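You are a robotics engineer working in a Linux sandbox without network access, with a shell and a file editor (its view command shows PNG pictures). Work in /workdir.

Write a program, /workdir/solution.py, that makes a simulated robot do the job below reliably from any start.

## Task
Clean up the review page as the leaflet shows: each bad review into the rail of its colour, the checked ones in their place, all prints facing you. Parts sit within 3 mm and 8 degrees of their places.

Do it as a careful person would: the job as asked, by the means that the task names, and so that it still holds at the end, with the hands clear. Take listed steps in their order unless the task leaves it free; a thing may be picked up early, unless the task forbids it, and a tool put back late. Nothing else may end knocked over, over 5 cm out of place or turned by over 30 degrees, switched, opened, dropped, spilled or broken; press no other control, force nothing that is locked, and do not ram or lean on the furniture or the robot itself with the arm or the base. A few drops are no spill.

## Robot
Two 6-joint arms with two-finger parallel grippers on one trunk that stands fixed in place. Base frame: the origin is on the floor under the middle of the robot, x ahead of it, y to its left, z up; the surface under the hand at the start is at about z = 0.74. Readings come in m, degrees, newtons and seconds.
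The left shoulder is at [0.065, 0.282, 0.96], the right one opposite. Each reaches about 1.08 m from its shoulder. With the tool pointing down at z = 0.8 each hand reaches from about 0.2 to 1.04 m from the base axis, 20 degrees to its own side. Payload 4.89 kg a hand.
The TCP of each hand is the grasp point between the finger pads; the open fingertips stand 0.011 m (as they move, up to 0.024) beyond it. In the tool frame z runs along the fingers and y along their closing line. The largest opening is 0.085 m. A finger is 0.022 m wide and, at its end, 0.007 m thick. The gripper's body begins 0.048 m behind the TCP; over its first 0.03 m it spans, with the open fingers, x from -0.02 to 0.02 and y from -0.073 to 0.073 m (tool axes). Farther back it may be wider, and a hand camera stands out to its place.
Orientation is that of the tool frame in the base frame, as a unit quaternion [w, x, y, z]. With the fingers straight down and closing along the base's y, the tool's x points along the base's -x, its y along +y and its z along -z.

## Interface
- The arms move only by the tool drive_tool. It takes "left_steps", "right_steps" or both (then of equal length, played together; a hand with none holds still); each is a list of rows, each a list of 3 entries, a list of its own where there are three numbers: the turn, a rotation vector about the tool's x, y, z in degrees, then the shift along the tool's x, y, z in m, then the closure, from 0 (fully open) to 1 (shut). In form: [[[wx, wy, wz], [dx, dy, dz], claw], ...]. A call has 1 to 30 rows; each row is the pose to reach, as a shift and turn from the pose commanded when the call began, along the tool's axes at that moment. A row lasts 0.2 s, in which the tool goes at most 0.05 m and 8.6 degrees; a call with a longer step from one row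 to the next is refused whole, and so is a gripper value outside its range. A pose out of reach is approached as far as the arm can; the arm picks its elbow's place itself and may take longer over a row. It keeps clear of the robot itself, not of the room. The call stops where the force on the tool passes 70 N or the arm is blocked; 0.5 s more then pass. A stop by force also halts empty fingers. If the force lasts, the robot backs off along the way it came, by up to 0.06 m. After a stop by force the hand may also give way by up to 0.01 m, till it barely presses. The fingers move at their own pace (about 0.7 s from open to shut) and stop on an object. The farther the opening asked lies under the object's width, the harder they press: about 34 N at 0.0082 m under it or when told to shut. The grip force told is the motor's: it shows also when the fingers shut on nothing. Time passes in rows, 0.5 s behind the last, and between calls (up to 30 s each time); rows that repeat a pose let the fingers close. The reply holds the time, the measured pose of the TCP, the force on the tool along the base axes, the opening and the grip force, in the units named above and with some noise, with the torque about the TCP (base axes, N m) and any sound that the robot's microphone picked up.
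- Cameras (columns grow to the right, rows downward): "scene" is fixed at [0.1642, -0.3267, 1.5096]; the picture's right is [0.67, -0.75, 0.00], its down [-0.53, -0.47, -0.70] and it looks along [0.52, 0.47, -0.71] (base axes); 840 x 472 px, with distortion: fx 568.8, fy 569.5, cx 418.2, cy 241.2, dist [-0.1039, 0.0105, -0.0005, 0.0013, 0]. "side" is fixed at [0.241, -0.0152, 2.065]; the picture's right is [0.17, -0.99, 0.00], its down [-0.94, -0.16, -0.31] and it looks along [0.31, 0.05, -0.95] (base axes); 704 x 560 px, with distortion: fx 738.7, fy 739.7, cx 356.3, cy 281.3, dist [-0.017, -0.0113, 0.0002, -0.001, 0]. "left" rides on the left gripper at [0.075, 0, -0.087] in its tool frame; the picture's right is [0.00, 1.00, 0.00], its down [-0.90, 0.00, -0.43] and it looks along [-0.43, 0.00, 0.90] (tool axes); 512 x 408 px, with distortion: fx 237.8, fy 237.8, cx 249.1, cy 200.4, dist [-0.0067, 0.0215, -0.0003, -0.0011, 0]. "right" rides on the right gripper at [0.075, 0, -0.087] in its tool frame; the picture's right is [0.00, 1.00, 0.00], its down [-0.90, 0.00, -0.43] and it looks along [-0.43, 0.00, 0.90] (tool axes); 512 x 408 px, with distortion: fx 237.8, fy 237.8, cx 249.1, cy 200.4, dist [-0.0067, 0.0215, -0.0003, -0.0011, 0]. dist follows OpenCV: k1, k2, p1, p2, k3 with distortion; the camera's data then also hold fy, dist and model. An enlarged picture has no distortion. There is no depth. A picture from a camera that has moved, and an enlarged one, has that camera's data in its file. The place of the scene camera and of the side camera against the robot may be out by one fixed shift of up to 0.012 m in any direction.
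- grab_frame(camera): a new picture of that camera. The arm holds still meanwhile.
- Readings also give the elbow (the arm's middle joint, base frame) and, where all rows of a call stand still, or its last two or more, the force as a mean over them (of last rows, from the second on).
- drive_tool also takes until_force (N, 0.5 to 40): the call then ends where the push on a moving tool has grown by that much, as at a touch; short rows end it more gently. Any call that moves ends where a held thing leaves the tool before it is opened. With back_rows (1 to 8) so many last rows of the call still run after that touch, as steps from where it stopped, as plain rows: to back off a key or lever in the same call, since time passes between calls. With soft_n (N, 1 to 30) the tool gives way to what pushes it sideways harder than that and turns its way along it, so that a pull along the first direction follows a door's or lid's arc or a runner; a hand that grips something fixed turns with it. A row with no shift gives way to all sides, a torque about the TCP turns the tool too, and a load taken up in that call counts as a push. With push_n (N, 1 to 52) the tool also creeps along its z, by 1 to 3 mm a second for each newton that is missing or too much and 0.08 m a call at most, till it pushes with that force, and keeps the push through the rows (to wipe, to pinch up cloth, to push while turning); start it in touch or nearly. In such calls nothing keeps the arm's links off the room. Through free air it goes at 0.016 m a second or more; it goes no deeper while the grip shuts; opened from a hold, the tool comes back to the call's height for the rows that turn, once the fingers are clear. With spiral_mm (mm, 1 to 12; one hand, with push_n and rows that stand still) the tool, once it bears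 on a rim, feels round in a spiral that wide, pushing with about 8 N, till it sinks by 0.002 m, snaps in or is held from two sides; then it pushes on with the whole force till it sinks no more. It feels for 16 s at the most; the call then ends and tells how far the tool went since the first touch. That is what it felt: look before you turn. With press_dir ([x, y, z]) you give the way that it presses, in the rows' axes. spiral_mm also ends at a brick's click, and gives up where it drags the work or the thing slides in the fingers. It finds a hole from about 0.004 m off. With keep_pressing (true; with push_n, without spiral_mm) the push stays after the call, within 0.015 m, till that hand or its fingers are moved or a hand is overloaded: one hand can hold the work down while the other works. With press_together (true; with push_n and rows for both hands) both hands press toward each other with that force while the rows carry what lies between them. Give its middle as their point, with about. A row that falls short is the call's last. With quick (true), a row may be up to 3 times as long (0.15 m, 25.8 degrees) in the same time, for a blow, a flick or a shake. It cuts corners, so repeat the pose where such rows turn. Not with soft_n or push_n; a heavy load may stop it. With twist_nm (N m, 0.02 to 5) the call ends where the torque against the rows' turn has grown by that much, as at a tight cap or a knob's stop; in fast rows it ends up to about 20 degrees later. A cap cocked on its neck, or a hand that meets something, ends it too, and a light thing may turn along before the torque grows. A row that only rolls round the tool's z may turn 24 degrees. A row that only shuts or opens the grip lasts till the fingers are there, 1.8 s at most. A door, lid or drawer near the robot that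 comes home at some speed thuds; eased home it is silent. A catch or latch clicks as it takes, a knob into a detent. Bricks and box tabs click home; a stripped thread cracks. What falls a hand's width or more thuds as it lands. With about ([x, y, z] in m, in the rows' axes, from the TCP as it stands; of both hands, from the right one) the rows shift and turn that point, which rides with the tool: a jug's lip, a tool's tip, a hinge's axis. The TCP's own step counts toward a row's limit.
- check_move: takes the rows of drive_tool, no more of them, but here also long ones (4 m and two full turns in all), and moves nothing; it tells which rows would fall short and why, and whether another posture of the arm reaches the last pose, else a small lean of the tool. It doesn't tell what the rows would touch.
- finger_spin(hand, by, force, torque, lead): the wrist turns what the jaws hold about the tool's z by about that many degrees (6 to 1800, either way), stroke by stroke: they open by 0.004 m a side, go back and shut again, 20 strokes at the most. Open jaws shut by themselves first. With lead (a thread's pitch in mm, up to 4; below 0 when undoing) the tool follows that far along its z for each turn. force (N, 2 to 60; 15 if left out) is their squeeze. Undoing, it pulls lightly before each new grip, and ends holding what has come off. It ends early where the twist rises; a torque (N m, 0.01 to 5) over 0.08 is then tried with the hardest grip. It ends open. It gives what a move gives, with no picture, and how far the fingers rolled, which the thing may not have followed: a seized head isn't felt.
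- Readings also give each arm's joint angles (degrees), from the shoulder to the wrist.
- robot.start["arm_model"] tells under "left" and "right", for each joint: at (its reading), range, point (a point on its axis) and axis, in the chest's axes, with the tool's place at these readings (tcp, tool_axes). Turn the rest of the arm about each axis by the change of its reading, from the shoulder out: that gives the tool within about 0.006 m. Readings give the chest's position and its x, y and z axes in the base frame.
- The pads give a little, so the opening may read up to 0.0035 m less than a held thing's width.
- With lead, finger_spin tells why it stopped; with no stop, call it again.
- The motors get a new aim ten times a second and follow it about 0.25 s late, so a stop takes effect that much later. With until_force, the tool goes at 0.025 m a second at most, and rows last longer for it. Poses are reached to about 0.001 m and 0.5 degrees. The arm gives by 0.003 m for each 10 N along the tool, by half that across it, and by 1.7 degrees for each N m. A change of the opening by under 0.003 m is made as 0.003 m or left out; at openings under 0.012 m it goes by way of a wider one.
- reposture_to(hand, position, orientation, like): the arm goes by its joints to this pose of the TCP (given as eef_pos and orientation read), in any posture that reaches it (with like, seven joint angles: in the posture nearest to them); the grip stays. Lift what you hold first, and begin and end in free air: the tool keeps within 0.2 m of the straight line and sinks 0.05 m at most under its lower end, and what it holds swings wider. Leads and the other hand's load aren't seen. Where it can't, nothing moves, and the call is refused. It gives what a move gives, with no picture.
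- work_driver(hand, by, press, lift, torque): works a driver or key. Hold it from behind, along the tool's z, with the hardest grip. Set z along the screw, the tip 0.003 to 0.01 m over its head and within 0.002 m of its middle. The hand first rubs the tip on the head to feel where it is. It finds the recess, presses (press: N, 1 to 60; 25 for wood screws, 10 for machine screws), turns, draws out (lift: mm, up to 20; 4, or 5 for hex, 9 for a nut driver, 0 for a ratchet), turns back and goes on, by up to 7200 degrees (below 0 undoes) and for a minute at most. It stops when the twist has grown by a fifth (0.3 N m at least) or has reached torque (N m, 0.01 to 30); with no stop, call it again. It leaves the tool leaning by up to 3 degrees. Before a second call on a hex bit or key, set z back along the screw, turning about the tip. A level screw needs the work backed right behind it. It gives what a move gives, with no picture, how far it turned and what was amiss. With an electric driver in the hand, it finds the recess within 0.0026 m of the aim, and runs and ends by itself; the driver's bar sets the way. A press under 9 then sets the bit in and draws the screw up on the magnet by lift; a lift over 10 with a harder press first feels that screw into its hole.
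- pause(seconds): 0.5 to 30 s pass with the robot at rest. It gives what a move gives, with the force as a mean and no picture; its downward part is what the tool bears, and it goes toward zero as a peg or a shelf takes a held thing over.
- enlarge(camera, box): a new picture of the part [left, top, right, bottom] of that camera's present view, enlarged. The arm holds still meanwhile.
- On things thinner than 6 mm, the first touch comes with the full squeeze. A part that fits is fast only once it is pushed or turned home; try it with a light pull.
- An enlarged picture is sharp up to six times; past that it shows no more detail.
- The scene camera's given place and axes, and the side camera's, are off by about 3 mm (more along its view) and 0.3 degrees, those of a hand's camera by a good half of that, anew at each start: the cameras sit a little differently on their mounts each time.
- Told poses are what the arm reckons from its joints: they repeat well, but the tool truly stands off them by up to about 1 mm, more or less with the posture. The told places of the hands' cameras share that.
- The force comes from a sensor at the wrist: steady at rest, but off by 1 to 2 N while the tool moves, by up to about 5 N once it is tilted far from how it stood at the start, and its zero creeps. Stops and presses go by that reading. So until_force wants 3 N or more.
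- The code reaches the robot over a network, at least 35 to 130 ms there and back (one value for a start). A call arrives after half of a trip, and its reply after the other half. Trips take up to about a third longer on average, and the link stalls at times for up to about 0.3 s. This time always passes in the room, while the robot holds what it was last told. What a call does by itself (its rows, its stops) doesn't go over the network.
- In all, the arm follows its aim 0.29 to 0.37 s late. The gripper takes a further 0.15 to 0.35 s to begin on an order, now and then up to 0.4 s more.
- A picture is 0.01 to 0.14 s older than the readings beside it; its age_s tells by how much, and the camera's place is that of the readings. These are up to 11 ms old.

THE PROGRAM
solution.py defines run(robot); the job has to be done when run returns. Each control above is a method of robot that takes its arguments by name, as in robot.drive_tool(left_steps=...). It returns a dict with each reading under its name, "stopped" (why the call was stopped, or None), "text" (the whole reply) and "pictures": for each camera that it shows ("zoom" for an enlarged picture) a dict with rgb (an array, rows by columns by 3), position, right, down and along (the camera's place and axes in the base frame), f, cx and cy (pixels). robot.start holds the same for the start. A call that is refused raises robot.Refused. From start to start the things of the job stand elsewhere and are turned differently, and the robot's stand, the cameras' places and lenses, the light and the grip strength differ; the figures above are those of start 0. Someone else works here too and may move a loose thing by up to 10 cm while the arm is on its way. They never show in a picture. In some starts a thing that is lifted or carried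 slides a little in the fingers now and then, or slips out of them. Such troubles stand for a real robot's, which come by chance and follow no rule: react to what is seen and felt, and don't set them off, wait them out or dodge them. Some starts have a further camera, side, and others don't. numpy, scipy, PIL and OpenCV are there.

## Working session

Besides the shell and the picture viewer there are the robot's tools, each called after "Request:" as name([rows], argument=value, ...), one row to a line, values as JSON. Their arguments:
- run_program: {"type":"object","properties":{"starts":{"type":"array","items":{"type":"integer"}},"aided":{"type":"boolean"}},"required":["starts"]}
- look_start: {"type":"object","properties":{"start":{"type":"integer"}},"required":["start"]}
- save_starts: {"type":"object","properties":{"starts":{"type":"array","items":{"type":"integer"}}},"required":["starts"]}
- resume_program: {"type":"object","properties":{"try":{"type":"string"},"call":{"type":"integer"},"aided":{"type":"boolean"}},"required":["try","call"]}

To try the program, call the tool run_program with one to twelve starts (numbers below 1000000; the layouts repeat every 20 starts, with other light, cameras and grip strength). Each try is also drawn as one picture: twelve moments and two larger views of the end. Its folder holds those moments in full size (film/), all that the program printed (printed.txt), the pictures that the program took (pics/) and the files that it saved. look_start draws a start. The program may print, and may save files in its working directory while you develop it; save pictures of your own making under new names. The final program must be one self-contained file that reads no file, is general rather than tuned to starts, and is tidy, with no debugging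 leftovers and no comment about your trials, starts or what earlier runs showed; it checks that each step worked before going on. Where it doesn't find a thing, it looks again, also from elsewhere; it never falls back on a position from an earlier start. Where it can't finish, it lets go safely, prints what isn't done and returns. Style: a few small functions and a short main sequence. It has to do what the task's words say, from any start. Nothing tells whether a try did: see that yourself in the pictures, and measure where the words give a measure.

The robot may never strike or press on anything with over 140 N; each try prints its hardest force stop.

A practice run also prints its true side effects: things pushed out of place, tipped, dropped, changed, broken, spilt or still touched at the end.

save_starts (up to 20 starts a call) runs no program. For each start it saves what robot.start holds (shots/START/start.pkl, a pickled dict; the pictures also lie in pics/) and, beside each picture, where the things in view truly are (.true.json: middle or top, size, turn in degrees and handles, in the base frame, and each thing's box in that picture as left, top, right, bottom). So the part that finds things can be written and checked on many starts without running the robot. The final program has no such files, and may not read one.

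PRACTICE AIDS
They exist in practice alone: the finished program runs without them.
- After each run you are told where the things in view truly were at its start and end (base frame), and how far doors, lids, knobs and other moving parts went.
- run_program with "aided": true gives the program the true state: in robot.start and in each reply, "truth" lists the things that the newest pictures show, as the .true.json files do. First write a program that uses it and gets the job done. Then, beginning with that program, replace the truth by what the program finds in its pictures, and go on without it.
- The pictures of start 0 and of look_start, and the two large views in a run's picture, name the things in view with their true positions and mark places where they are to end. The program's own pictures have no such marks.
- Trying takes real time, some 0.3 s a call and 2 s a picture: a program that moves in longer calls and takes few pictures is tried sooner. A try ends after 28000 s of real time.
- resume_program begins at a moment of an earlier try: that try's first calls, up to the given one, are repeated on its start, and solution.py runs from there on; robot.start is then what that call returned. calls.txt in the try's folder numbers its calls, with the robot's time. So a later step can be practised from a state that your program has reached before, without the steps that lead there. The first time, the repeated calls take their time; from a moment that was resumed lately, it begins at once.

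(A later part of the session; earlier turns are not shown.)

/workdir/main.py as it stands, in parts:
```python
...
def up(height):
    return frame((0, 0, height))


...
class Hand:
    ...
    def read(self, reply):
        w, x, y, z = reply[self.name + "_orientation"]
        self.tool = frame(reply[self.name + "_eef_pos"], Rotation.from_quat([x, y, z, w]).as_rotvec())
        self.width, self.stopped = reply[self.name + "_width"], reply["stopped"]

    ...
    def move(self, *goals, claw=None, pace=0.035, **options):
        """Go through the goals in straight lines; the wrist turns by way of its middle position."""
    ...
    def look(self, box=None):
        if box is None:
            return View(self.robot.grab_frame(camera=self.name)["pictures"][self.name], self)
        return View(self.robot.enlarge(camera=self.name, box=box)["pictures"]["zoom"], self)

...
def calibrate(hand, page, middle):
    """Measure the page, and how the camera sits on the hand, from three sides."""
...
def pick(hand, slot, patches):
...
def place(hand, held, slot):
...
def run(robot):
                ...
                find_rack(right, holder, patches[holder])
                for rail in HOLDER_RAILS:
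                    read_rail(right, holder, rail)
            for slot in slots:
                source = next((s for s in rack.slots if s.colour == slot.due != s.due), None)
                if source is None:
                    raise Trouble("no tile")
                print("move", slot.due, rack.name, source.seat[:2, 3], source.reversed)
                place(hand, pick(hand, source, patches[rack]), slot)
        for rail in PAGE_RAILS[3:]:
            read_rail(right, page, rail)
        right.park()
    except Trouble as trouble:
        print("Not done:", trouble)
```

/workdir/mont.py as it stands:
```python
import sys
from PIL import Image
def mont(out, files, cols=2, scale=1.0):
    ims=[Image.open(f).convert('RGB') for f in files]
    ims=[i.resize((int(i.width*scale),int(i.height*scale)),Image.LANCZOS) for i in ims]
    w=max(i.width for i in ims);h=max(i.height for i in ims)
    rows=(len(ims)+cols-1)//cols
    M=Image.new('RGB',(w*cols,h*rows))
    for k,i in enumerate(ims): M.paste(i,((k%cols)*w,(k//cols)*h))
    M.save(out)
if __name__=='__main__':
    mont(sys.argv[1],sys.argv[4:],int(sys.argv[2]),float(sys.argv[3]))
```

Request:
run_program(starts=[0], aided=true)

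```text
start 0: the program ran to its end; ended at 395 s after 230 calls; force stops 0; side effects: none; picture: runs/007_start0/film.png
truly, at the start (base frame, m): fake review tile middle [0.625, 0.171, 0.789], turned -90.0 degrees; spam tile middle [0.625, 0.109, 0.789], turned -90.0 degrees; complaint tile middle [0.625, 0.047, 0.789], turned -90.0 degrees; spam tile middle [0.7, 0.202, 0.811], turned -90.0 degrees; complaint tile middle [0.7, 0.14, 0.811], turned -90.0 degrees; fake review tile middle [0.7, 0.078, 0.811], turned -90.0 degrees; spam tile middle [0.7, 0.016, 0.811], turned -90.0 degrees; five-star tile middle [0.563, -0.126, 0.781], turned -93.0 degrees; four-star tile middle [0.56, -0.188, 0.781], turned -93.0 degrees; four-star tile middle [0.631, -0.129, 0.781], turned 87.0 degrees; five-star tile middle [0.628, -0.191, 0.781], turned -93.0 degrees; five-star tile middle [0.7, -0.101, 0.781], turned -93.0 degrees; four-star tile middle [0.698, -0.163, 0.781], turned -93.0 degrees; five-star tile middle [0.695, -0.225, 0.781], turned 87.0 degrees; tile holder middle [0.63, -0.16, 0.754], turned -93.0 degrees; leaflet middle [0.904, 0.139, 0.873], turned -96.0 degrees
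truly, at the end (base frame, m): fake review tile middle [0.655, 0.317, 0.799], turned -90.0 degrees; spam tile middle [0.723, 0.286, 0.815], turned -90.0 degrees; complaint tile middle [0.587, 0.317, 0.783], turned -90.0 degrees; spam tile middle [0.723, 0.41, 0.815], turned -90.0 degrees; complaint tile middle [0.587, 0.379, 0.783], turned -90.0 degrees; fake review tile middle [0.655, 0.379, 0.799], turned -90.0 degrees; spam tile middle [0.723, 0.348, 0.815], turned -90.0 degrees; five-star tile middle [0.7, 0.202, 0.811], turned -90.0 degrees; four-star tile middle [0.625, 0.171, 0.789], turned -90.0 degrees; four-star tile middle [0.625, 0.109, 0.789], turned -90.0 degrees; five-star tile middle [0.7, 0.14, 0.811], turned -90.0 degrees; five-star tile middle [0.7, 0.078, 0.811], turned -90.0 degrees; four-star tile middle [0.625, 0.047, 0.789], turned -90.0 degrees; five-star tile middle [0.7, 0.016, 0.811], turned -90.0 degrees; face plate middle [0.613, -0.585, 0.764], turned -90.0 degrees; caddy middle [0.57, 0.67, 0.757], turned -90.0 degrees
[-0.88  0.11  0.  ] -0.27 0.89
  pushed [ 0.77  0.61 13.56]
  spiral [ 0.04  0.93 -1.16] None
calibrate right [0.7008 0.1079 0.739 ] [ 1.53  0.58 -0.16  3.91 -0.73 -0.85 -0.89 -2.45 -0.79  0.1 ] 0.85
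find holder [ 0.63   -0.1613  0.74  ] -2.5 [np.float64(0.69), np.float64(0.69), np.float64(0.69), np.float64(0.7), np.float64(0.19), np.float64(0.19)]
read holder [-0.068  0.031] green 0.506 1.0
read holder [-0.068 -0.031] yellow 0.432 1.0
read holder [0.    0.031] yellow 0.012 1.0
read holder [ 0.    -0.031] green 0.631 1.0
read holder [0.068 0.062] green 0.486 1.0
read holder [0.068 0.   ] yellow 0.449 1.0
read holder [ 0.068 -0.062] green 0.018 1.0
move green holder [-0.068  0.031] False
  relocate holder [ 0.23  0.14 -0.  ] -2.54 0.82
  held [ 0.26  1.01 -1.35] [-0.88  0.03 -0.03] 1.0 0.012
  relocate page [-0.29  0.27 -0.  ] -0.06 0.9
  pushed [ 0.2   0.34 -0.39]
move green holder [ 0.    -0.031] False
  relocate holder [ 0.09  0.44 -0.  ] -2.54 0.77
  held [ 0.62  0.21 -1.16] [-1.13  0.04 -0.02] 0.96 0.012
  relocate page [ 0.1   0.16 -0.  ] -0.02 0.89
  pushed [-0.27  0.48  0.2 ]
move green holder [0.068 0.062] False
  relocate holder [ 0.09 -0.46 -0.  ] -2.53 0.85
  held [ 0.67  0.71 -0.99] [-1.14  0.13 -0.05] 0.96 0.012
  relocate page [ 0.04  0.23 -0.  ] -0.02 0.92
  pushed [0.17 0.16 0.27]
move green holder [ 0.068 -0.062] True
  relocate holder [-0.59  0.15 -0.  ] -2.51 0.87
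  held [ 1.04 -0.37  0.28] [-0.09 -0.05  0.02] 0.96 0.012
  relocate page [ 0.34 -0.11 -0.  ] -0.07 0.81
  pushed [-0.05 -0.19  1.32]
move yellow holder [-0.068 -0.031] False
  relocate holder [ 0.33 -0.14 -0.  ] -2.64 0.79
  held [ 1.04  0.03 -1.43] [-1.43  0.11 -0.01] 0.96 0.012
  relocate page [ 0.2  -0.24 -0.  ] -0.03 0.87
  pushed [-0.65 -0.14 -0.07]
move yellow holder [0.    0.031] True
  relocate holder [-0.33  0.74 -0.  ] -2.58 0.82
  held [ 0.46 -0.33 -0.85] [-1.41  0.03 -0.  ] 0.96 0.012
  relocate page [-0.13  0.03 -0.  ] 0.0 0.87
  pushed [-0.29  0.    0.4 ]
move yellow holder [0.068 0.   ] False
  relocate holder [ 0.94 -0.72 -0.  ] -2.58 0.85
  held [ 0.62  0.93 -1.53] [0.7  0.05 0.02] 1.0 0.012
  relocate page [-0.03 -0.01  0.  ] -0.11 0.93
  pushed [ 0.18  0.42 -0.2 ]
read page [0.    0.093] green 0.978 1.0
read page [0.    0.031] green 1.04 1.0
read page [ 0.    -0.031] green 1.0 1.0
read page [ 0.    -0.093] green 0.587 1.0
read page [-0.075  0.062] yellow 0.504 1.0
read page [-0.075  0.   ] yellow 0.487 1.0
read page [-0.075 -0.062] yellow 0.375 1.0
cpu 11.2
```

```bash
cd /workdir; cat > devtail.py <<'E'


import pickle as _pickle, time as _time, io as _io, contextlib as _cl
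_run = run
class _Spy:
    def __init__(s, robot):
        s._r = robot; s.start = robot.start; s.Refused = robot.Refused; s.log = [('start', {}, {k: v for k, v in robot.start.items() if k != 'pictures'})]
    def __getattr__(s, n):
        def f(**kw):
            r = getattr(s._r, n)(**kw)
            s.log.append((n, kw, {k: v for k, v in r.items() if k != 'pictures'}))
            t = r.get('text', '')
            for line in t.split('\n'):
                if any(w in line for w in ('sound', 'thud', 'heard', 'left the tool', 'slid', 'slip')): print('   ## call', len(s.log) - 1, line)
            if r.get('stopped') and 'changed by as much' not in r['stopped'] and 'sank and bears' not in r['stopped']: print('   ## call', len(s.log) - 1, r['stopped'])
            if r.get('pictures'): print('      pic', len(s.log) - 1)
            return r
        return f
def run(robot):
    spy = _Spy(robot); t0 = _time.process_time(); buf = _io.StringIO()
    try:
        with _cl.redirect_stdout(buf): _run(spy)
    finally:
        _pickle.dump(spy.log, open('log.pkl', 'wb')); open('out.txt', 'w').write(buf.getvalue().replace('np.float64', ''))
        print('\n'.join([l[:150] for l in buf.getvalue().split('\n') if '##' in l or 'done' in l.lower()][-6:]), 'cpu', round(_time.process_time() - t0))
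E
cat main.py devtail.py > solution.py
```

```text
(no output)
```

Request:
run_program(starts=[1,2,3,4,5,6,7,8], aided=true)

```text
start 1: the program ran to its end; ended at 394 s after 235 calls; force stops 0; side effects: none; picture: runs/008_start1/film.png
truly, at the start (base frame, m): fake review tile middle [0.575, 0.171, 0.789], turned -90.0 degrees; spam tile middle [0.575, 0.109, 0.789], turned -90.0 degrees; complaint tile middle [0.575, 0.047, 0.789], turned -90.0 degrees; spam tile middle [0.65, 0.202, 0.811], turned -90.0 degrees; complaint tile middle [0.65, 0.14, 0.811], turned -90.0 degrees; fake review tile middle [0.65, 0.078, 0.811], turned -90.0 degrees; spam tile middle [0.65, 0.016, 0.811], turned -90.0 degrees; five-star tile middle [0.524, -0.115, 0.781], turned -92.0 degrees; four-star tile middle [0.522, -0.177, 0.781], turned -92.0 degrees; four-star tile middle [0.592, -0.117, 0.781], turned 88.0 degrees; five-star tile middle [0.59, -0.179, 0.781], turned -92.0 degrees; five-star tile middle [0.661, -0.088, 0.781], turned -92.0 degrees; four-star tile middle [0.659, -0.15, 0.781], turned -92.0 degrees; five-star tile middle [0.657, -0.212, 0.781], turned 88.0 degrees; tile holder middle [0.591, -0.148, 0.754], turned -92.0 degrees
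truly, at the end (base frame, m): fake review tile middle [0.605, 0.317, 0.799], turned -90.0 degrees; spam tile middle [0.673, 0.286, 0.815], turned -90.0 degrees; complaint tile middle [0.537, 0.317, 0.783], turned -90.0 degrees; spam tile middle [0.673, 0.41, 0.815], turned -90.0 degrees; complaint tile middle [0.537, 0.379, 0.783], turned -90.0 degrees; fake review tile middle [0.605, 0.379, 0.799], turned -90.0 degrees; spam tile middle [0.673, 0.348, 0.815], turned -90.0 degrees; five-star tile middle [0.65, 0.202, 0.811], turned -90.0 degrees; four-star tile middle [0.575, 0.171, 0.789], turned -90.0 degrees; four-star tile middle [0.575, 0.109, 0.789], turned -90.0 degrees; five-star tile middle [0.65, 0.14, 0.811], turned -90.0 degrees; five-star tile middle [0.65, 0.078, 0.811], turned -90.0 degrees; four-star tile middle [0.575, 0.047, 0.789], turned -90.0 degrees; five-star tile middle [0.65, 0.016, 0.811], turned -90.0 degrees; face plate middle [0.563, -0.585, 0.764], turned -90.0 degrees; plate rest middle [0.605, -0.585, 0.747], turned -90.0 degrees
 cpu 14

start 2: the program ran to its end; ended at 390 s after 227 calls; force stops 0; side effects: none; picture: runs/008_start2/film.png
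truly, at the start (base frame, m): fake review tile middle [0.575, 0.021, 0.789], turned -90.0 degrees; spam tile middle [0.575, -0.041, 0.789], turned -90.0 degrees; complaint tile middle [0.575, -0.103, 0.789], turned -90.0 degrees; spam tile middle [0.65, 0.052, 0.811], turned -90.0 degrees; complaint tile middle [0.65, -0.01, 0.811], turned -90.0 degrees; fake review tile middle [0.65, -0.072, 0.811], turned -90.0 degrees; spam tile middle [0.65, -0.134, 0.811], turned -90.0 degrees; five-star tile middle [0.541, -0.269, 0.781], turned -89.0 degrees; four-star tile middle [0.543, -0.331, 0.781], turned -89.0 degrees; four-star tile middle [0.609, -0.267, 0.781], turned 91.0 degrees; five-star tile middle [0.611, -0.329, 0.781], turned -89.0 degrees; five-star tile middle [0.677, -0.234, 0.781], turned -89.0 degrees; four-star tile middle [0.678, -0.296, 0.781], turned -89.0 degrees; five-star tile middle [0.68, -0.358, 0.781], turned 91.0 degrees; tile holder middle [0.61, -0.298, 0.754], turned -89.0 degrees; leaflet middle [0.877, 0.086, 0.873], turned -99.0 degrees
truly, at the end (base frame, m): fake review tile middle [0.605, 0.167, 0.799], turned -90.0 degrees; spam tile middle [0.673, 0.136, 0.815], turned -90.0 degrees; complaint tile middle [0.537, 0.167, 0.783], turned -90.0 degrees; spam tile middle [0.673, 0.26, 0.815], turned -90.0 degrees; complaint tile middle [0.537, 0.229, 0.783], turned -90.0 degrees; fake review tile middle [0.605, 0.229, 0.799], turned -90.0 degrees; spam tile middle [0.673, 0.198, 0.815], turned -90.0 degrees; five-star tile middle [0.65, 0.052, 0.811], turned -90.0 degrees; four-star tile middle [0.575, 0.021, 0.789], turned -90.0 degrees; four-star tile middle [0.575, -0.041, 0.789], turned -91.0 degrees; five-star tile middle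 [0.65, -0.01, 0.811], turned -90.0 degrees; five-star tile middle [0.65, -0.072, 0.811], turned -90.0 degrees; four-star tile middle [0.575, -0.103, 0.789], turned -90.0 degrees; five-star tile middle [0.65, -0.134, 0.811], turned -90.0 degrees; caddy middle [0.52, 0.52, 0.757], turned -90.0 degrees; screen spray middle [0.705, 0.56, 0.796], turned -90.0 degrees
 cpu 13

start 3: the program ran to its end; ended at 400 s after 227 calls; force stops 0; side effects: none; picture: runs/008_start3/film.png
truly, at the start (base frame, m): fake review tile middle [0.575, 0.021, 0.789], turned -90.0 degrees; spam tile middle [0.575, -0.041, 0.789], turned -90.0 degrees; complaint tile middle [0.575, -0.103, 0.789], turned -90.0 degrees; spam tile middle [0.65, 0.052, 0.811], turned -90.0 degrees; complaint tile middle [0.65, -0.01, 0.811], turned -90.0 degrees; fake review tile middle [0.65, -0.072, 0.811], turned -90.0 degrees; spam tile middle [0.65, -0.134, 0.811], turned -90.0 degrees; five-star tile middle [0.543, -0.277, 0.781], turned -88.0 degrees; four-star tile middle [0.546, -0.339, 0.781], turned -88.0 degrees; four-star tile middle [0.611, -0.275, 0.781], turned 92.0 degrees; five-star tile middle [0.613, -0.337, 0.781], turned -88.0 degrees; five-star tile middle [0.678, -0.241, 0.781], turned -88.0 degrees; four-star tile middle [0.68, -0.303, 0.781], turned -88.0 degrees; five-star tile middle [0.683, -0.365, 0.781], turned 92.0 degrees; tile holder middle [0.612, -0.306, 0.754], turned -88.0 degrees; leaflet middle [0.854, -0.045, 0.873], turned -95.0 degrees
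truly, at the end (base frame, m): fake review tile middle [0.605, 0.168, 0.799], turned -91.0 degrees; spam tile middle [0.672, 0.137, 0.815], turned -90.0 degrees; complaint tile middle [0.537, 0.167, 0.783], turned -90.0 degrees; spam tile middle [0.673, 0.26, 0.815], turned -90.0 degrees; complaint tile middle [0.537, 0.229, 0.783], turned -90.0 degrees; fake review tile middle [0.605, 0.229, 0.799], turned -90.0 degrees; spam tile middle [0.673, 0.198, 0.815], turned -90.0 degrees; five-star tile middle [0.65, 0.052, 0.811], turned -90.0 degrees; four-star tile middle [0.575, 0.021, 0.789], turned -90.0 degrees; four-star tile middle [0.575, -0.041, 0.789], turned -90.0 degrees; five-star tile middle [0.65, -0.01, 0.811], turned -90.0 degrees; five-star tile middle [0.65, -0.072, 0.811], turned -90.0 degrees; four-star tile middle [0.575, -0.103, 0.789], turned -90.0 degrees; five-star tile middle [0.65, -0.134, 0.811], turned -90.0 degrees; caddy middle [0.52, 0.52, 0.757], turned -90.0 degrees; screen spray middle [0.705, 0.56, 0.796], turned -90.0 degrees
 cpu 13

start 4: the program crashed; ended at 201 s after 118 calls; force stops 0; side effects: none; picture: runs/008_start4/film.png
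truly, at the start (base frame, m): fake review tile middle [0.675, 0.221, 0.789], turned -90.0 degrees; spam tile middle [0.675, 0.159, 0.789], turned -90.0 degrees; complaint tile middle [0.675, 0.097, 0.789], turned -90.0 degrees; spam tile middle [0.75, 0.252, 0.811], turned -90.0 degrees; complaint tile middle [0.75, 0.19, 0.811], turned -90.0 degrees; fake review tile middle [0.75, 0.128, 0.811], turned -90.0 degrees; spam tile middle [0.75, 0.066, 0.811], turned -90.0 degrees; five-star tile middle [0.666, -0.066, 0.781], turned -95.0 degrees; four-star tile middle [0.661, -0.128, 0.781], turned -95.0 degrees; four-star tile middle [0.734, -0.072, 0.781], turned 85.0 degrees; five-star tile middle [0.729, -0.134, 0.781], turned -95.0 degrees; five-star tile middle [0.805, -0.047, 0.781], turned -95.0 degrees; four-star tile middle [0.799, -0.109, 0.781], turned -95.0 degrees; five-star tile middle [0.794, -0.171, 0.781], turned 85.0 degrees; tile holder middle [0.732, -0.103, 0.754], turned -95.0 degrees; dusting brush middle [0.805, 0.655, 0.797], turned -90.0 degrees
truly, at the end (base frame, m): fake review tile middle [0.705, 0.367, 0.799], turned -90.0 degrees; spam tile middle [0.773, 0.336, 0.815], turned -90.0 degrees; complaint tile middle [0.637, 0.367, 0.783], turned -90.0 degrees; spam tile middle [0.773, 0.46, 0.815], turned -90.0 degrees; complaint tile middle [0.637, 0.429, 0.783], turned -90.0 degrees; fake review tile middle [0.705, 0.429, 0.799], turned -90.0 degrees; spam tile middle [0.773, 0.398, 0.815], turned -90.0 degrees; five-star tile middle [0.666, -0.066, 0.781], turned -95.0 degrees; four-star tile middle [0.661, -0.128, 0.781], turned -95.0 degrees; four-star tile middle [0.734, -0.072, 0.781], turned 85.0 degrees; five-star tile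 middle [0.729, -0.134, 0.781], turned -95.0 degrees; five-star tile middle [0.805, -0.047, 0.781], turned -95.0 degrees; four-star tile middle [0.799, -0.109, 0.781], turned -95.0 degrees; five-star tile middle [0.794, -0.171, 0.781], turned 85.0 degrees; leaflet middle [0.974, 0.114, 0.873], turned -96.0 degrees; tile holder middle [0.732, -0.103, 0.754], turned -95.0 degrees
 cpu 7
Traceback (most recent call last):
  File "solution.py", line 558, in run
    with _cl.redirect_stdout(buf): _run(spy)
                                   ~~~~^^^^^
  File "solution.py", line 520, in run
    calibrate(right, page, (-0.04, 0.12))
    ~~~~~~~~~^^^^^^^^^^^^^^^^^^^^^^^^^^^^
  File "solution.py", line 403, in calibrate
    hand.travel(guess @ tool_at((*middle, height), yaw))
    ~~~~~~~~~~~^^^^^^^^^^^^^^^^^^^^^^^^^^^^^^^^^^^^^^^^^
  File "solution.py", line 362, in travel
    if not self.move(*corners, goal, claw=claw):
           ~~~~~~~~~^^^^^^^^^^^^^^^^^^^^^^^^^^^
  File "solution.py", line 353, in move
    self.drive(path[first:first + 20], **options)
    ~~~~~~~~~~^^^^^^^^^^^^^^^^^^^^^^^^^^^^^^^^^^^
  File "solution.py", line 337, in drive
    self.read(self.robot.drive_tool(**{self.name + "_steps": rows}, **options))
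              ~~~~~~~~~~~~~~~~~~~~~^^^^^^^^^^^^^^^^^^^^^^^^^^^^^^^^^^^^^^^^^^^
  File "solution.py", line 546, in f
    r = getattr(s._r, n)(**kw)
Refused: row 1 steps farther than a row can; nothing moved

start 5: the program ran to its end; ended at 391 s after 204 calls; force stops 0; side effects: none; picture: runs/008_start5/film.png
truly, at the start (base frame, m): fake review tile middle [0.625, 0.071, 0.789], turned -90.0 degrees; spam tile middle [0.625, 0.009, 0.789], turned -90.0 degrees; complaint tile middle [0.625, -0.053, 0.789], turned -90.0 degrees; spam tile middle [0.7, 0.102, 0.811], turned -90.0 degrees; complaint tile middle [0.7, 0.04, 0.811], turned -90.0 degrees; fake review tile middle [0.7, -0.022, 0.811], turned -90.0 degrees; spam tile middle [0.7, -0.084, 0.811], turned -90.0 degrees; five-star tile middle [0.54, -0.21, 0.781], turned -96.0 degrees; four-star tile middle [0.533, -0.271, 0.781], turned -96.0 degrees; four-star tile middle [0.607, -0.217, 0.781], turned 84.0 degrees; five-star tile middle [0.601, -0.278, 0.781], turned -96.0 degrees; five-star tile middle [0.678, -0.193, 0.781], turned -96.0 degrees; four-star tile middle [0.672, -0.254, 0.781], turned -96.0 degrees; five-star tile middle [0.666, -0.316, 0.781], turned 84.0 degrees; tile holder middle [0.604, -0.247, 0.754], turned -96.0 degrees; leaflet middle [0.881, -0.038, 0.873], turned -90.0 degrees
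truly, at the end (base frame, m): fake review tile middle [0.655, 0.217, 0.799], turned -90.0 degrees; spam tile middle [0.723, 0.186, 0.815], turned -90.0 degrees; complaint tile middle [0.587, 0.217, 0.783], turned -90.0 degrees; spam tile middle [0.723, 0.31, 0.815], turned -90.0 degrees; complaint tile middle [0.587, 0.279, 0.783], turned -90.0 degrees; fake review tile middle [0.655, 0.279, 0.799], turned -90.0 degrees; spam tile middle [0.723, 0.245, 0.822], turned -90.0 degrees; five-star tile middle [0.7, 0.102, 0.811], turned -90.0 degrees; four-star tile middle [0.593, -0.062, 0.777], turned -93.0 degrees; four-star tile middle [0.608, -0.217, 0.781], turned 84.0 degrees; five-star tile middle [0.7, 0.04, 0.811], turned -90.0 degrees; five-star tile middle [0.7, -0.022, 0.811], turned -90.0 degrees; four-star tile middle [0.672, -0.254, 0.781], turned -96.0 degrees; five-star tile middle [0.7, -0.084, 0.811], turned -90.0 degrees; leaflet middle [0.881, -0.038, 0.873], turned -90.0 degrees; tile holder middle [0.604, -0.248, 0.754], turned -96.0 degrees
   ## call 204 heard: thud
   ## call 204 stopped in row 13 (right hand): the held thing left the tool; the commanded pose is now the measured one
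   ## call 204 stopped in row 13 (right hand): the held thing left the tool; the commanded pose is now the measured one
Not done: the right arm was stopped: stopped in row 13 (right hand): the held thing left the tool; the commanded pose is now the measured one cpu 12

start 6: the program ran to its end; ended at 420 s after 237 calls; force stops 0; side effects: none; picture: runs/008_start6/film.png
truly, at the start (base frame, m): fake review tile middle [0.625, 0.121, 0.789], turned -90.0 degrees; spam tile middle [0.625, 0.059, 0.789], turned -90.0 degrees; complaint tile middle [0.625, -0.003, 0.789], turned -90.0 degrees; spam tile middle [0.7, 0.152, 0.811], turned -90.0 degrees; complaint tile middle [0.7, 0.09, 0.811], turned -90.0 degrees; fake review tile middle [0.7, 0.028, 0.811], turned -90.0 degrees; spam tile middle [0.7, -0.034, 0.811], turned -90.0 degrees; five-star tile middle [0.588, -0.168, 0.781], turned -92.0 degrees; four-star tile middle [0.585, -0.23, 0.781], turned -92.0 degrees; four-star tile middle [0.656, -0.171, 0.781], turned 88.0 degrees; five-star tile middle [0.653, -0.233, 0.781], turned -92.0 degrees; five-star tile middle [0.725, -0.143, 0.781], turned -92.0 degrees; four-star tile middle [0.723, -0.205, 0.781], turned -92.0 degrees; five-star tile middle [0.72, -0.267, 0.781], turned 88.0 degrees; tile holder middle [0.655, -0.202, 0.754], turned -92.0 degrees; dusting brush middle [0.755, 0.555, 0.797], turned -90.0 degrees
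truly, at the end (base frame, m): fake review tile middle [0.655, 0.267, 0.799], turned -90.0 degrees; spam tile middle [0.723, 0.236, 0.815], turned -90.0 degrees; complaint tile middle [0.587, 0.267, 0.783], turned -90.0 degrees; spam tile middle [0.723, 0.36, 0.815], turned -90.0 degrees; complaint tile middle [0.587, 0.329, 0.783], turned -91.0 degrees; fake review tile middle [0.655, 0.329, 0.799], turned -90.0 degrees; spam tile middle [0.722, 0.298, 0.815], turned -90.0 degrees; five-star tile middle [0.7, 0.152, 0.811], turned -90.0 degrees; four-star tile middle [0.625, 0.121, 0.789], turned -90.0 degrees; four-star tile middle [0.625, 0.059, 0.789], turned -90.0 degrees; five-star tile middle [0.7, 0.09, 0.811], turned -90.0 degrees; five-star tile middle [0.7, 0.029, 0.811], turned -90.0 degrees; four-star tile middle [0.625, -0.003, 0.789], turned -90.0 degrees; five-star tile middle [0.7, -0.034, 0.811], turned -90.0 degrees; caddy middle [0.57, 0.62, 0.757], turned -90.0 degrees; face plate middle [0.613, -0.635, 0.764], turned -90.0 degrees
 cpu 13

start 7: the program ran to its end; ended at 406 s after 229 calls; force stops 0; side effects: none; picture: runs/008_start7/film.png
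truly, at the start (base frame, m): fake review tile middle [0.675, 0.121, 0.789], turned -90.0 degrees; spam tile middle [0.675, 0.059, 0.789], turned -90.0 degrees; complaint tile middle [0.675, -0.003, 0.789], turned -90.0 degrees; spam tile middle [0.75, 0.152, 0.811], turned -90.0 degrees; complaint tile middle [0.75, 0.09, 0.811], turned -90.0 degrees; fake review tile middle [0.75, 0.028, 0.811], turned -90.0 degrees; spam tile middle [0.75, -0.034, 0.811], turned -90.0 degrees; five-star tile middle [0.634, -0.176, 0.781], turned -92.0 degrees; four-star tile middle [0.632, -0.238, 0.781], turned -92.0 degrees; four-star tile middle [0.702, -0.177, 0.781], turned 88.0 degrees; five-star tile middle [0.7, -0.239, 0.781], turned -92.0 degrees; five-star tile middle [0.77, -0.148, 0.781], turned -92.0 degrees; four-star tile middle [0.769, -0.21, 0.781], turned -92.0 degrees; five-star tile middle [0.767, -0.272, 0.781], turned 88.0 degrees; tile holder middle [0.701, -0.208, 0.754], turned -92.0 degrees
truly, at the end (base frame, m): fake review tile middle [0.705, 0.267, 0.799], turned -90.0 degrees; spam tile middle [0.773, 0.236, 0.815], turned -90.0 degrees; complaint tile middle [0.637, 0.267, 0.783], turned -90.0 degrees; spam tile middle [0.773, 0.36, 0.815], turned -90.0 degrees; complaint tile middle [0.637, 0.329, 0.783], turned -90.0 degrees; fake review tile middle [0.705, 0.329, 0.799], turned -90.0 degrees; spam tile middle [0.773, 0.298, 0.815], turned -90.0 degrees; five-star tile middle [0.75, 0.152, 0.811], turned -90.0 degrees; four-star tile middle [0.675, 0.121, 0.789], turned -90.0 degrees; four-star tile middle [0.675, 0.059, 0.789], turned -90.0 degrees; five-star tile middle [0.75, 0.09, 0.811], turned -90.0 degrees; five-star tile middle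 [0.75, 0.028, 0.811], turned -90.0 degrees; four-star tile middle [0.675, -0.003, 0.789], turned -90.0 degrees; five-star tile middle [0.75, -0.034, 0.811], turned -90.0 degrees; caddy middle [0.62, 0.62, 0.757], turned -90.0 degrees; face plate middle [0.663, -0.635, 0.764], turned -90.0 degrees
 cpu 12

start 8: the program ran to its end; ended at 372 s after 233 calls; force stops 0; side effects: none; picture: runs/008_start8/film.png
truly, at the start (base frame, m): fake review tile middle [0.625, 0.071, 0.789], turned -90.0 degrees; spam tile middle [0.625, 0.009, 0.789], turned -90.0 degrees; complaint tile middle [0.625, -0.053, 0.789], turned -90.0 degrees; spam tile middle [0.7, 0.102, 0.811], turned -90.0 degrees; complaint tile middle [0.7, 0.04, 0.811], turned -90.0 degrees; fake review tile middle [0.7, -0.022, 0.811], turned -90.0 degrees; spam tile middle [0.7, -0.084, 0.811], turned -90.0 degrees; five-star tile middle [0.61, -0.218, 0.781], turned -91.0 degrees; four-star tile middle [0.609, -0.28, 0.781], turned -91.0 degrees; four-star tile middle [0.678, -0.218, 0.781], turned 89.0 degrees; five-star tile middle [0.677, -0.28, 0.781], turned -91.0 degrees; five-star tile middle [0.746, -0.188, 0.781], turned -91.0 degrees; four-star tile middle [0.746, -0.25, 0.781], turned -91.0 degrees; five-star tile middle [0.745, -0.312, 0.781], turned 89.0 degrees; tile holder middle [0.678, -0.249, 0.754], turned -91.0 degrees
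truly, at the end (base frame, m): fake review tile middle [0.655, 0.217, 0.799], turned -90.0 degrees; spam tile middle [0.723, 0.186, 0.815], turned -90.0 degrees; complaint tile middle [0.587, 0.217, 0.783], turned -90.0 degrees; spam tile middle [0.722, 0.31, 0.815], turned -90.0 degrees; complaint tile middle [0.587, 0.279, 0.783], turned -90.0 degrees; fake review tile middle [0.655, 0.279, 0.799], turned -90.0 degrees; spam tile middle [0.723, 0.248, 0.815], turned -90.0 degrees; five-star tile middle [0.7, 0.102, 0.811], turned -90.0 degrees; four-star tile middle [0.625, 0.071, 0.789], turned -90.0 degrees; four-star tile middle [0.625, 0.009, 0.789], turned -90.0 degrees; five-star tile middle [0.7, 0.04, 0.811], turned -90.0 degrees; five-star tile middle [0.7, -0.022, 0.811], turned -90.0 degrees; four-star tile middle [0.625, -0.052, 0.789], turned -90.0 degrees; five-star tile middle [0.7, -0.084, 0.811], turned -90.0 degrees; caddy middle [0.57, 0.57, 0.757], turned -90.0 degrees; face plate middle [0.613, -0.685, 0.764], turned -90.0 degrees
 cpu 13
```

```bash
cd /workdir; grep -v pic runs/008_start5/out.txt | grep -vE "^read|relocate" | cut -c1-140; echo; tail -4 runs/008_start4/out.txt; python3 - <<'E'
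import pickle
L=pickle.load(open('runs/008_start4/log.pkl','rb'))
print(L[-1][2]['text'])
print(L[-1][1]['right_steps'][-1])
E
for s in 1 2 3 6 7 8; do echo $s $(grep -c spiral runs/008_start$s/out.txt) $(grep held runs/008_start$s/out.txt | tr -d '[]' | awk '{if ($3*$3>6||$4*$4>9||$5*$5>6) print "("$3,$4,$5")"}'); done
```

```text
find page [0.7006 0.0092 0.74  ] -0.1 [(0.51), (0.18), (0.19), (0.15), (0.18), (0.14)]
find holder [ 0.6045 -0.2459  0.74  ] -5.9 [(0.7), (0.69), (0.7), (0.7), (0.19), (0.24)]
calibrate left [0.7    0.0101 0.7393] [-0.61  0.95 -0.69  0.36  1.54 -0.36 -3.31  0.22 -2.46 -1.93] 0.85
move red page [0.    0.093] False
  held [ 0.81  1.09 -0.93] [0.97 0.05 0.02] 0.96 0.0119
  pushed [ 0.33  0.57 11.96]
  spiral [ 0.22  1.38 -1.63] None
move red page [ 0.    -0.093] False
  held [ 0.72 -3.88  2.68] [-1.87 -0.02  0.01] 0.72 0.0119
  pushed [ 0.05 -0.62 17.25]
  spiral [-0.43 -4.76  9.1 ] None
  held [-0.08  2.74 -2.38] [ 1.9   0.01 -0.02] 0.76 0.0119
  pushed [-0.08 -0.37  7.62]
  spiral [-0.13  1.27  4.4 ] None
  held [ 0.1   0.29 -1.44] [ 1.41 -0.06 -0.  ] 0.7 0.0119
  pushed [ 0.59 -0.47 16.11]
  spiral [-0.65 -2.35  1.42] stopped in row 3 (left hand): it sank and bears again, or is held from two sides; the commanded pose is now the
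move red page [-0.075  0.   ] False
  held [0.52 0.47 0.1 ] [ 0.01 -0.01 -0.02] 0.96 0.0119
  pushed [0.15 0.43 0.01]
move orange page [ 0.    -0.031] False
  held [ 0.04  0.28 -0.99] [ 1.   -0.01 -0.07] 1.0 0.0119
  pushed [-0.34  0.26 -0.7 ]
move orange page [-0.075  0.062] False
  held [ 0.02  1.45 -1.47] [-0.52 -0.07  0.09] 1.0 0.0119
  pushed [ 0.2   0.54 12.35]
  spiral [ 0.06  0.88 -1.68] None
move blue page [0.    0.031] False
  held [-0.25 -0.95  0.39] [-1.66  0.03 -0.02] 0.84 0.0119
  pushed [ 0.2  -0.54  0.39]
move blue page [-0.075 -0.062] False
  held [ 0.09 -0.03 -0.89] [-0.74 -0.04 -0.07] 0.96 0.0119
  pushed [-0.27 -0.05 -0.59]
calibrate right [0.7006 0.0094 0.7394] [ 0.68 -0.18  0.05 -1.17 -0.7   0.13  0.9   0.35 -0.31  1.2 ] 0.86
find holder [ 0.6047 -0.2468  0.74  ] -6.0 [(0.73), (0.75), (0.74), (0.73), (0.15), (0.38)]
move green holder [-0.068  0.031] False
  held [ 0.83  0.49 -0.79] [-1.23  0.11 -0.03] 0.96 0.0119
  pushed [0.2  0.01 0.48]
move green holder [ 0.    -0.031] False
  held [ 0.36  1.36 -1.53] [-0.52  0.08 -0.04] 1.0 0.0119
  pushed [-0.21  0.93 -0.78]
move green holder [0.068 0.062] False
  held [ 0.54 -0.   -0.76] [-1.2   0.03  0.02] 0.96 0.0119
  pushed [ 0.13 -0.3   0.21]
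move green holder [ 0.068 -0.062] True
  held [ 0.25  2.83 -1.13] [-0.43 -0.01  0.03] 1.0 0.0119
  pushed [-0.16  0.42 -0.26]
move yellow holder [-0.068 -0.031] False
   ## call 204 heard: thud
   ## call 204 stopped in row 13 (right hand): the held thing left the tool; the commanded pose is now the measured one
   ## call 204 stopped in row 13 (right hand): the held thing left the tool; the commanded pose is now the measured one
Not done: the right arm was stopped: stopped in row 13 (right hand): the held thing left the tool; the commanded pose is now the measured on

      pic 112
      pic 113
      pic 115
      pic 116
time_s: 201.0
left_eef_pos: [0.4808, 0.5612, 1.0803]
left_orientation: [-0.002, 0.001, 1.0, -0.003]
left_force: [-0.8, -0.2, 0.3]
left_moment: [0.02, -0.12, -0.02]
left_width: 0.0851
left_finger_force: 0.1
left_joint angles: [-36.2, -8.5, 0.0, 106.9, 98.0, 89.8, -36.4]
left_elbow: [0.0131, 0.3772, 1.3799]
right_eef_pos: [0.693, 0.221, 0.9394]
right_orientation: [-0.002, 0.561, 0.828, 0.008]
right_force: [0.6, 0.0, -0.4]
right_moment: [0.01, 0.05, 0.01]
right_width: 0.0851
right_finger_force: 0.0
right_joint angles: [36.7, 73.8, 0.0, 1.2, 75.9, 89.5, 104.8]
right_elbow: [0.383, -0.171, 1.0779]
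right hand out of reach, approached as far as the arm can: row 2 (row 2: joint 3 at its end (1 is at the shoulder); short by 0.003 m and 4.0 degrees)
right joints allow a turn about the tool's z of: [70.0, -280.0]
chest position: [0.0002, 0.0002, 0.9601]
chest axes: [[1.0, 0.0, 0.0], [0.0, 1.0, 0.0], [0.0, 0.0, 1.0]]
[[1.0354493166071803, 0.6287624308099515, -154.21682087020156], [0.051010725027763215, 0.024123328060060567, 0.0298339121893465], 0.0]
1 2 (-0.22 3.3 0.69) (0.68 -3.75 -1.75)
2 1
3 1
6 4 (-1. 3.11 stopped)
7 2
8 1 (-0.25 4.17 0.48)
```

View /workdir/runs/008_start5/film.png

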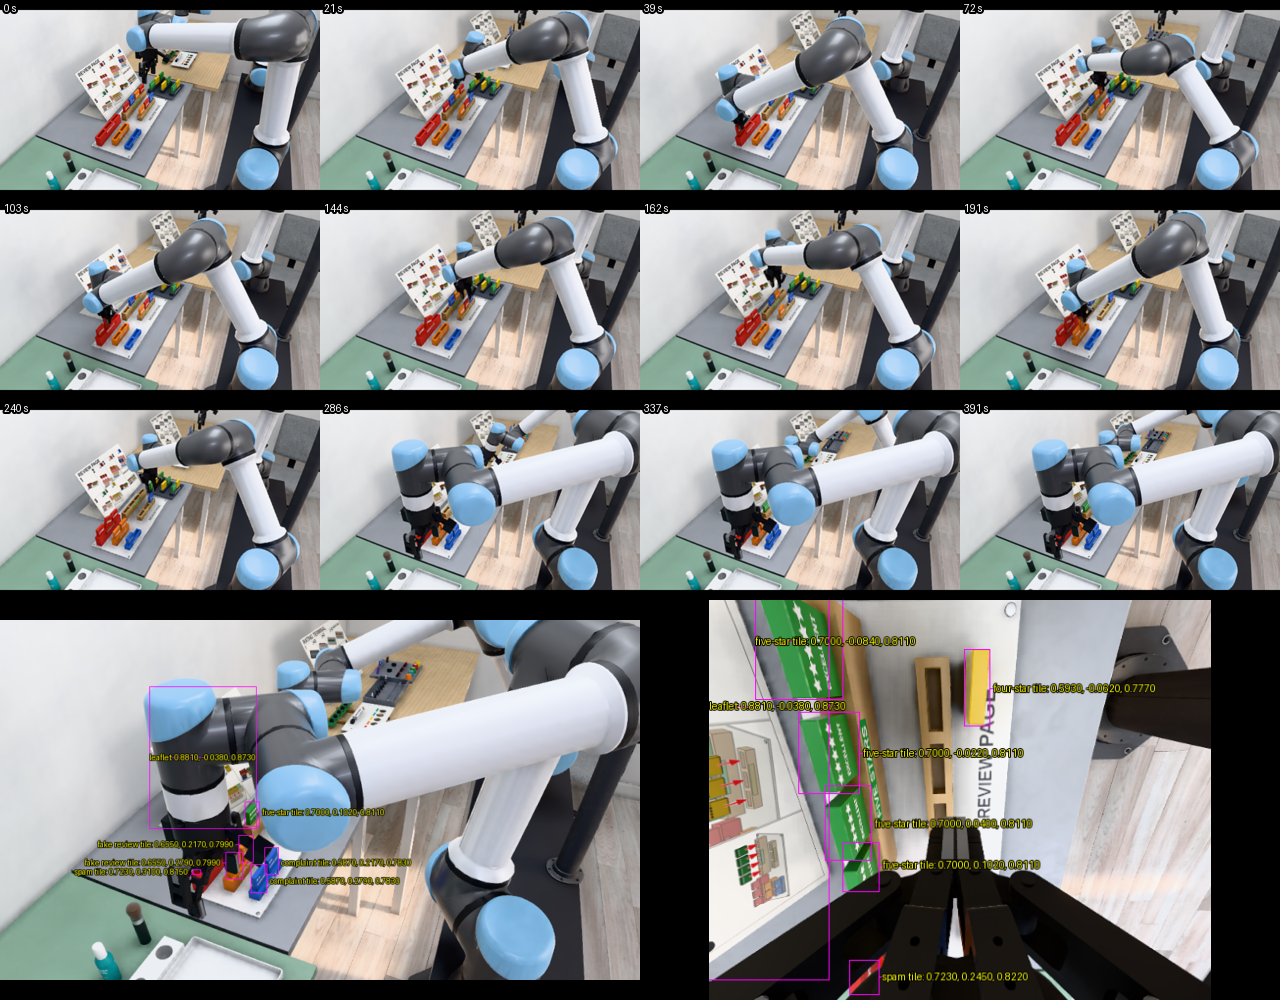

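```bash
cd /workdir; cat > held_truth.py <<'E'
import pickle,sys,numpy as np
for run in sys.argv[1:]:
    L=pickle.load(open(run+'/log.pkl','rb')); last=None
    for i,(n,kw,r) in enumerate(L):
        if 'left_eef_pos' in r: last=r
        if n=='enlarge' and 0.007<last[kw['camera']+'_width']<0.016 and r.get('truth'):
            p=np.array(last[kw['camera']+'_eef_pos'])
            t=min(r['truth'],key=lambda t:np.linalg.norm(np.array(t['centre'])-p))
            d=((np.array(t['centre'])-p)*1000+[0,0,19]).round(1)
            if t['tilt']>1 or abs(d).max()>2.6: print(run,i,t['name'],d,t['tilt'],t['yaw'],t['size'])
E
python3 held_truth.py runs/008_start*; grep -n -B1 "held" runs/008_start5/out.txt | sed -n 1,14p
```

```text
runs/008_start1 58 spam tile [ 0.   0.9 -0. ] 2 -90.0 [0.05, 0.012, 0.058]
runs/008_start3 204 four-star tile [-0.4  0.7 -3.6] 0 -90.0 [0.05, 0.012, 0.058]
runs/008_start5 45 spam tile [-0.1 -1.7  2.6] 16 -90.0 [0.05, 0.012, 0.058]
runs/008_start5 52 spam tile [ 1.  -3.1  5. ] 22 -90.0 [0.05, 0.012, 0.058]
24-      pic 24
25:  held [ 0.81  1.09 -0.93] [0.97 0.05 0.02] 0.96 0.0119
--
33-      pic 38
34:  held [ 0.72 -3.88  2.68] [-1.87 -0.02  0.01] 0.72 0.0119
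--
39-      pic 45
40:  held [-0.08  2.74 -2.38] [ 1.9   0.01 -0.02] 0.76 0.0119
--
45-      pic 52
46:  held [ 0.1   0.29 -1.44] [ 1.41 -0.06 -0.  ] 0.7 0.0119
--
49-  pushed [ 0.59 -0.47 16.11]
50:  spiral [-0.65 -2.35  1.42] stopped in row 3 (left hand): it sank and bears again, or is held from two sides; the commanded pose is now the measured one
```

```bash
cd /workdir; P=runs/008_start5/pics; ls $P | grep png | sed -n 14,26p | tr '\n' ' '; python3 - <<'E'
import pickle,glob
L=pickle.load(open('/workdir/runs/008_start5/log.pkl','rb'))
for i in range(30,60):
    n,kw,r=L[i]
    if n=='drive_tool': print(i,r['left_eef_pos'],r['left_orientation'],r['left_force'],r['left_moment'],r['left_finger_force'],{k:v for k,v in kw.items() if k!='left_steps'},(r['stopped'] or '')[:70])
    else: print(i,n,[(t['centre'],t['tilt']) for t in r['truth'] if t['name']=='spam tile' and t['centre'][2]>0.817])
E
```

```text
019_zoom.png 022_left.png 029_zoom.png 030_left.png 040_left.png 048_zoom.png 049_left.png 056_zoom.png 057_left.png 065_zoom.png 066_left.png 074_left.png 082_zoom.png 30 [0.7229, 0.3142, 0.8745] [0.004, 0.707, -0.707, 0.018] [0.6, -0.1, -0.8] [-0.01, 0.08, -0.01] 0.0 {} 
31 [0.7016, -0.0836, 0.8868] [-0.003, 0.708, -0.706, 0.001] [0.8, -0.2, -0.1] [0.01, 0.13, 0.01] 0.1 {} 
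32 grab_frame []
33 [0.7002, -0.0827, 0.8696] [0.001, 0.709, -0.705, 0.0] [0.5, -0.8, 0.1] [0.1, 0.06, 0.0] 0.0 {} 
34 [0.7004, -0.0827, 0.8291] [-0.001, -0.706, 0.708, 0.001] [0.5, -0.1, -0.3] [0.01, 0.09, 0.01] 0.1 {'until_force': 6} 
35 [0.7003, -0.0827, 0.8291] [-0.001, -0.706, 0.708, 0.001] [-0.1, 0.0, -0.2] [-0.02, 0.08, 0.01] 21.7 {} 
36 [0.7001, -0.0828, 0.8543] [-0.001, -0.706, 0.708, 0.001] [0.4, 0.0, -0.9] [-0.02, 0.06, -0.01] 21.2 {} 
37 [0.7254, 0.2494, 0.8618] [0.001, -0.705, 0.709, 0.003] [0.2, -0.6, -0.1] [0.06, 0.03, 0.01] 21.9 {} 
38 enlarge [([0.726, 0.248, 0.844], 0)]
39 grab_frame [([0.726, 0.248, 0.844], 0)]
40 [0.7222, 0.2517, 0.8497] [0.011, -0.705, 0.709, 0.012] [0.3, 0.0, -0.3] [-0.03, 0.03, -0.01] 22.2 {} 
41 [0.7224, 0.2516, 0.8478] [0.011, -0.705, 0.709, 0.012] [0.4, -0.6, 0.3] [0.02, 0.04, -0.01] 21.4 {'until_force': 6} stopped in row 3 (left hand): the force on the tool changed by as much
42 [0.722, 0.2472, 0.8397] [-0.014, 0.708, -0.706, -0.02] [1.6, -0.4, 5.8] [0.21, -0.04, 0.0] 21.9 {'push_n': 8, 'spiral_mm': 3} 
43 [0.721, 0.2471, 0.8516] [-0.01, 0.708, -0.706, -0.02] [0.8, -0.1, -1.1] [0.01, 0.11, 0.01] 21.9 {} 
44 [0.7231, 0.2527, 0.8584] [0.01, -0.705, 0.709, 0.014] [0.4, -0.1, -0.2] [0.0, 0.06, 0.01] 21.6 {} 
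45 enlarge [([0.723, 0.251, 0.842], 16)]
46 grab_frame [([0.724, 0.251, 0.842], 16)]
47 [0.7222, 0.2497, 0.8522] [0.002, 0.708, -0.707, 0.002] [0.4, -0.4, -0.8] [0.03, 0.07, 0.01] 21.9 {} 
48 [0.7227, 0.2497, 0.8405] [-0.002, -0.705, 0.71, -0.001] [0.5, -0.5, -0.3] [0.03, 0.1, 0.0] 22.3 {'until_force': 6} stopped in row 5 (left hand): the force on the tool changed by as much
49 [0.723, 0.2511, 0.8373] [-0.004, -0.702, 0.713, 0.01] [-0.4, -3.3, 8.3] [0.14, 0.04, 0.09] 21.5 {'push_n': 8, 'spiral_mm': 3} 
50 [0.7233, 0.2522, 0.8484] [-0.008, -0.704, 0.71, 0.013] [0.9, -0.2, -1.4] [0.05, 0.02, -0.01] 21.9 {} 
51 [0.722, 0.2501, 0.861] [0.0, 0.707, -0.707, -0.004] [0.7, -0.2, -0.7] [0.01, 0.11, 0.0] 21.6 {} 
52 enlarge [([0.723, 0.247, 0.847], 22)]
53 grab_frame [([0.723, 0.247, 0.847], 22)]
54 [0.7231, 0.25, 0.8537] [-0.011, -0.704, 0.71, -0.012] [0.5, -0.5, -0.5] [0.04, 0.07, 0.0] 22.1 {} 
55 [0.7231, 0.2499, 0.8504] [-0.011, -0.706, 0.708, -0.01] [0.0, -0.4, 0.2] [0.04, 0.1, 0.0] 21.7 {'until_force': 6} stopped in row 3 (left hand): the force on the tool changed by as much
56 [0.7216, 0.248, 0.8357] [-0.006, -0.707, 0.708, -0.014] [1.9, -0.6, -0.4] [0.01, 0.02, 0.0] 21.7 {'push_n': 8, 'spiral_mm': 3} stopped in row 3 (left hand): it sank and bears again, or is held from
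57 [0.7216, 0.248, 0.8357] [-0.006, -0.707, 0.708, -0.014] [0.6, -0.5, -0.8] [0.03, 0.1, -0.01] 0.1 {} 
58 [0.7208, 0.2479, 0.8807] [-0.006, -0.707, 0.708, -0.014] [0.6, -0.3, -0.9] [0.01, 0.08, -0.01] 0.0 {} 
59 [0.6245, 0.0103, 0.867] [-0.001, 0.707, -0.707, -0.001] [0.3, -0.1, -0.5] [0.01, 0.06, 0.0] 0.1 {} 
```

```bash
cd /workdir; P=runs/008_start5/pics; python3 mont.py /tmp/a.png 3 1 $P/029_zoom.png $P/048_zoom.png $P/065_zoom.png; for s in 1 2 3 4 5 6 7 8; do python3 -c "
import pickle
L=pickle.load(open('runs/008_start$s/log.pkl','rb'))
print($s,max(r.get('left_finger_force',0) for _,_,r in L),max(r.get('right_finger_force',0) for _,_,r in L))"; done
```

```text
1 45.5 45.5
2 31.6 31.4
3 39.5 39.9
4 42.4 0.2
5 22.3 22.4
6 44.3 44.4
7 41.4 41.7
8 30.4 30.5
```

View /tmp/a.png

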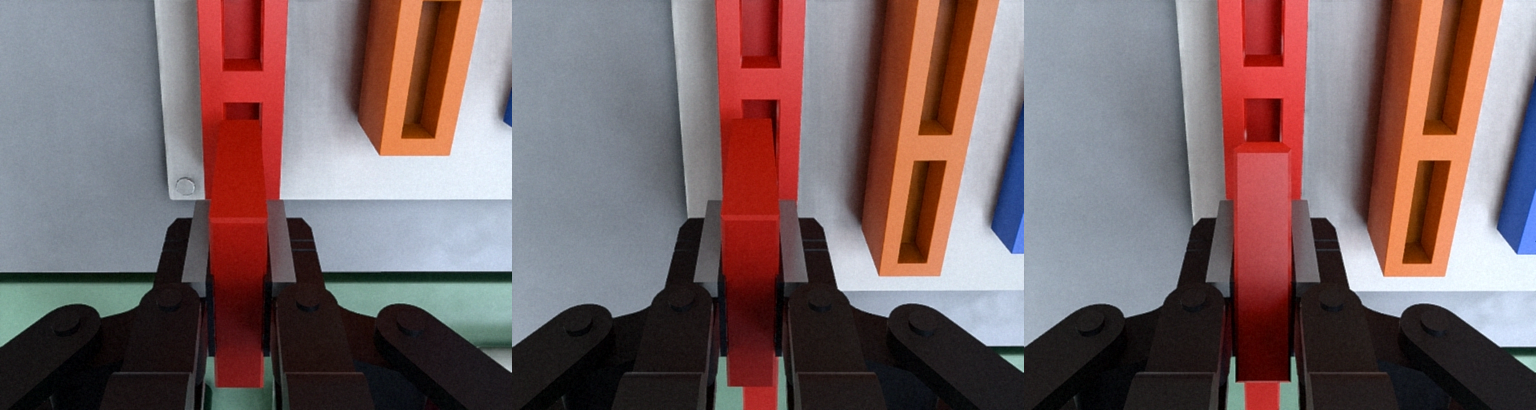

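```bash
cd /workdir; cat > moves.py <<'E'
import pickle,sys,numpy as np
for run in sys.argv[1:]:
    L=pickle.load(open(run+'/log.pkl','rb')); seen={}
    for i,(n,kw,r) in enumerate(L):
        for t in r.get('truth') or []:
            if t['name'].endswith('tile'): continue
            c=np.array(t['centre'])
            if t['name'] in seen and np.linalg.norm(seen[t['name']][0]-c)>0.003: print(run,'call',seen[t['name']][2],i,t['name'],seen[t['name']][:2],c,t['yaw'])
            seen[t['name']]=(c,t['yaw'],i)
E
python3 moves.py runs/008_start*
python3 - <<'E'
s=open('/workdir/main.py').read()
s=s.replace('''                place(hand, pick(hand, source, patches[rack]), slot)
''','''                try:
                    place(hand, pick(hand, source, patches[rack]), slot)
                except Trouble as trouble:
                    print("not done", trouble)
                    hand.move(up(0.08) @ hand.tool, claw=0.0)
                    hand.look()
''').replace("calibrate(right, page, (-0.04, 0.12))","calibrate(right, page, (-0.06, -0.03))")
open('/workdir/main.py','w').write(s)
E
cat main.py devtail.py > solution.py
```

```text
(no output)
```

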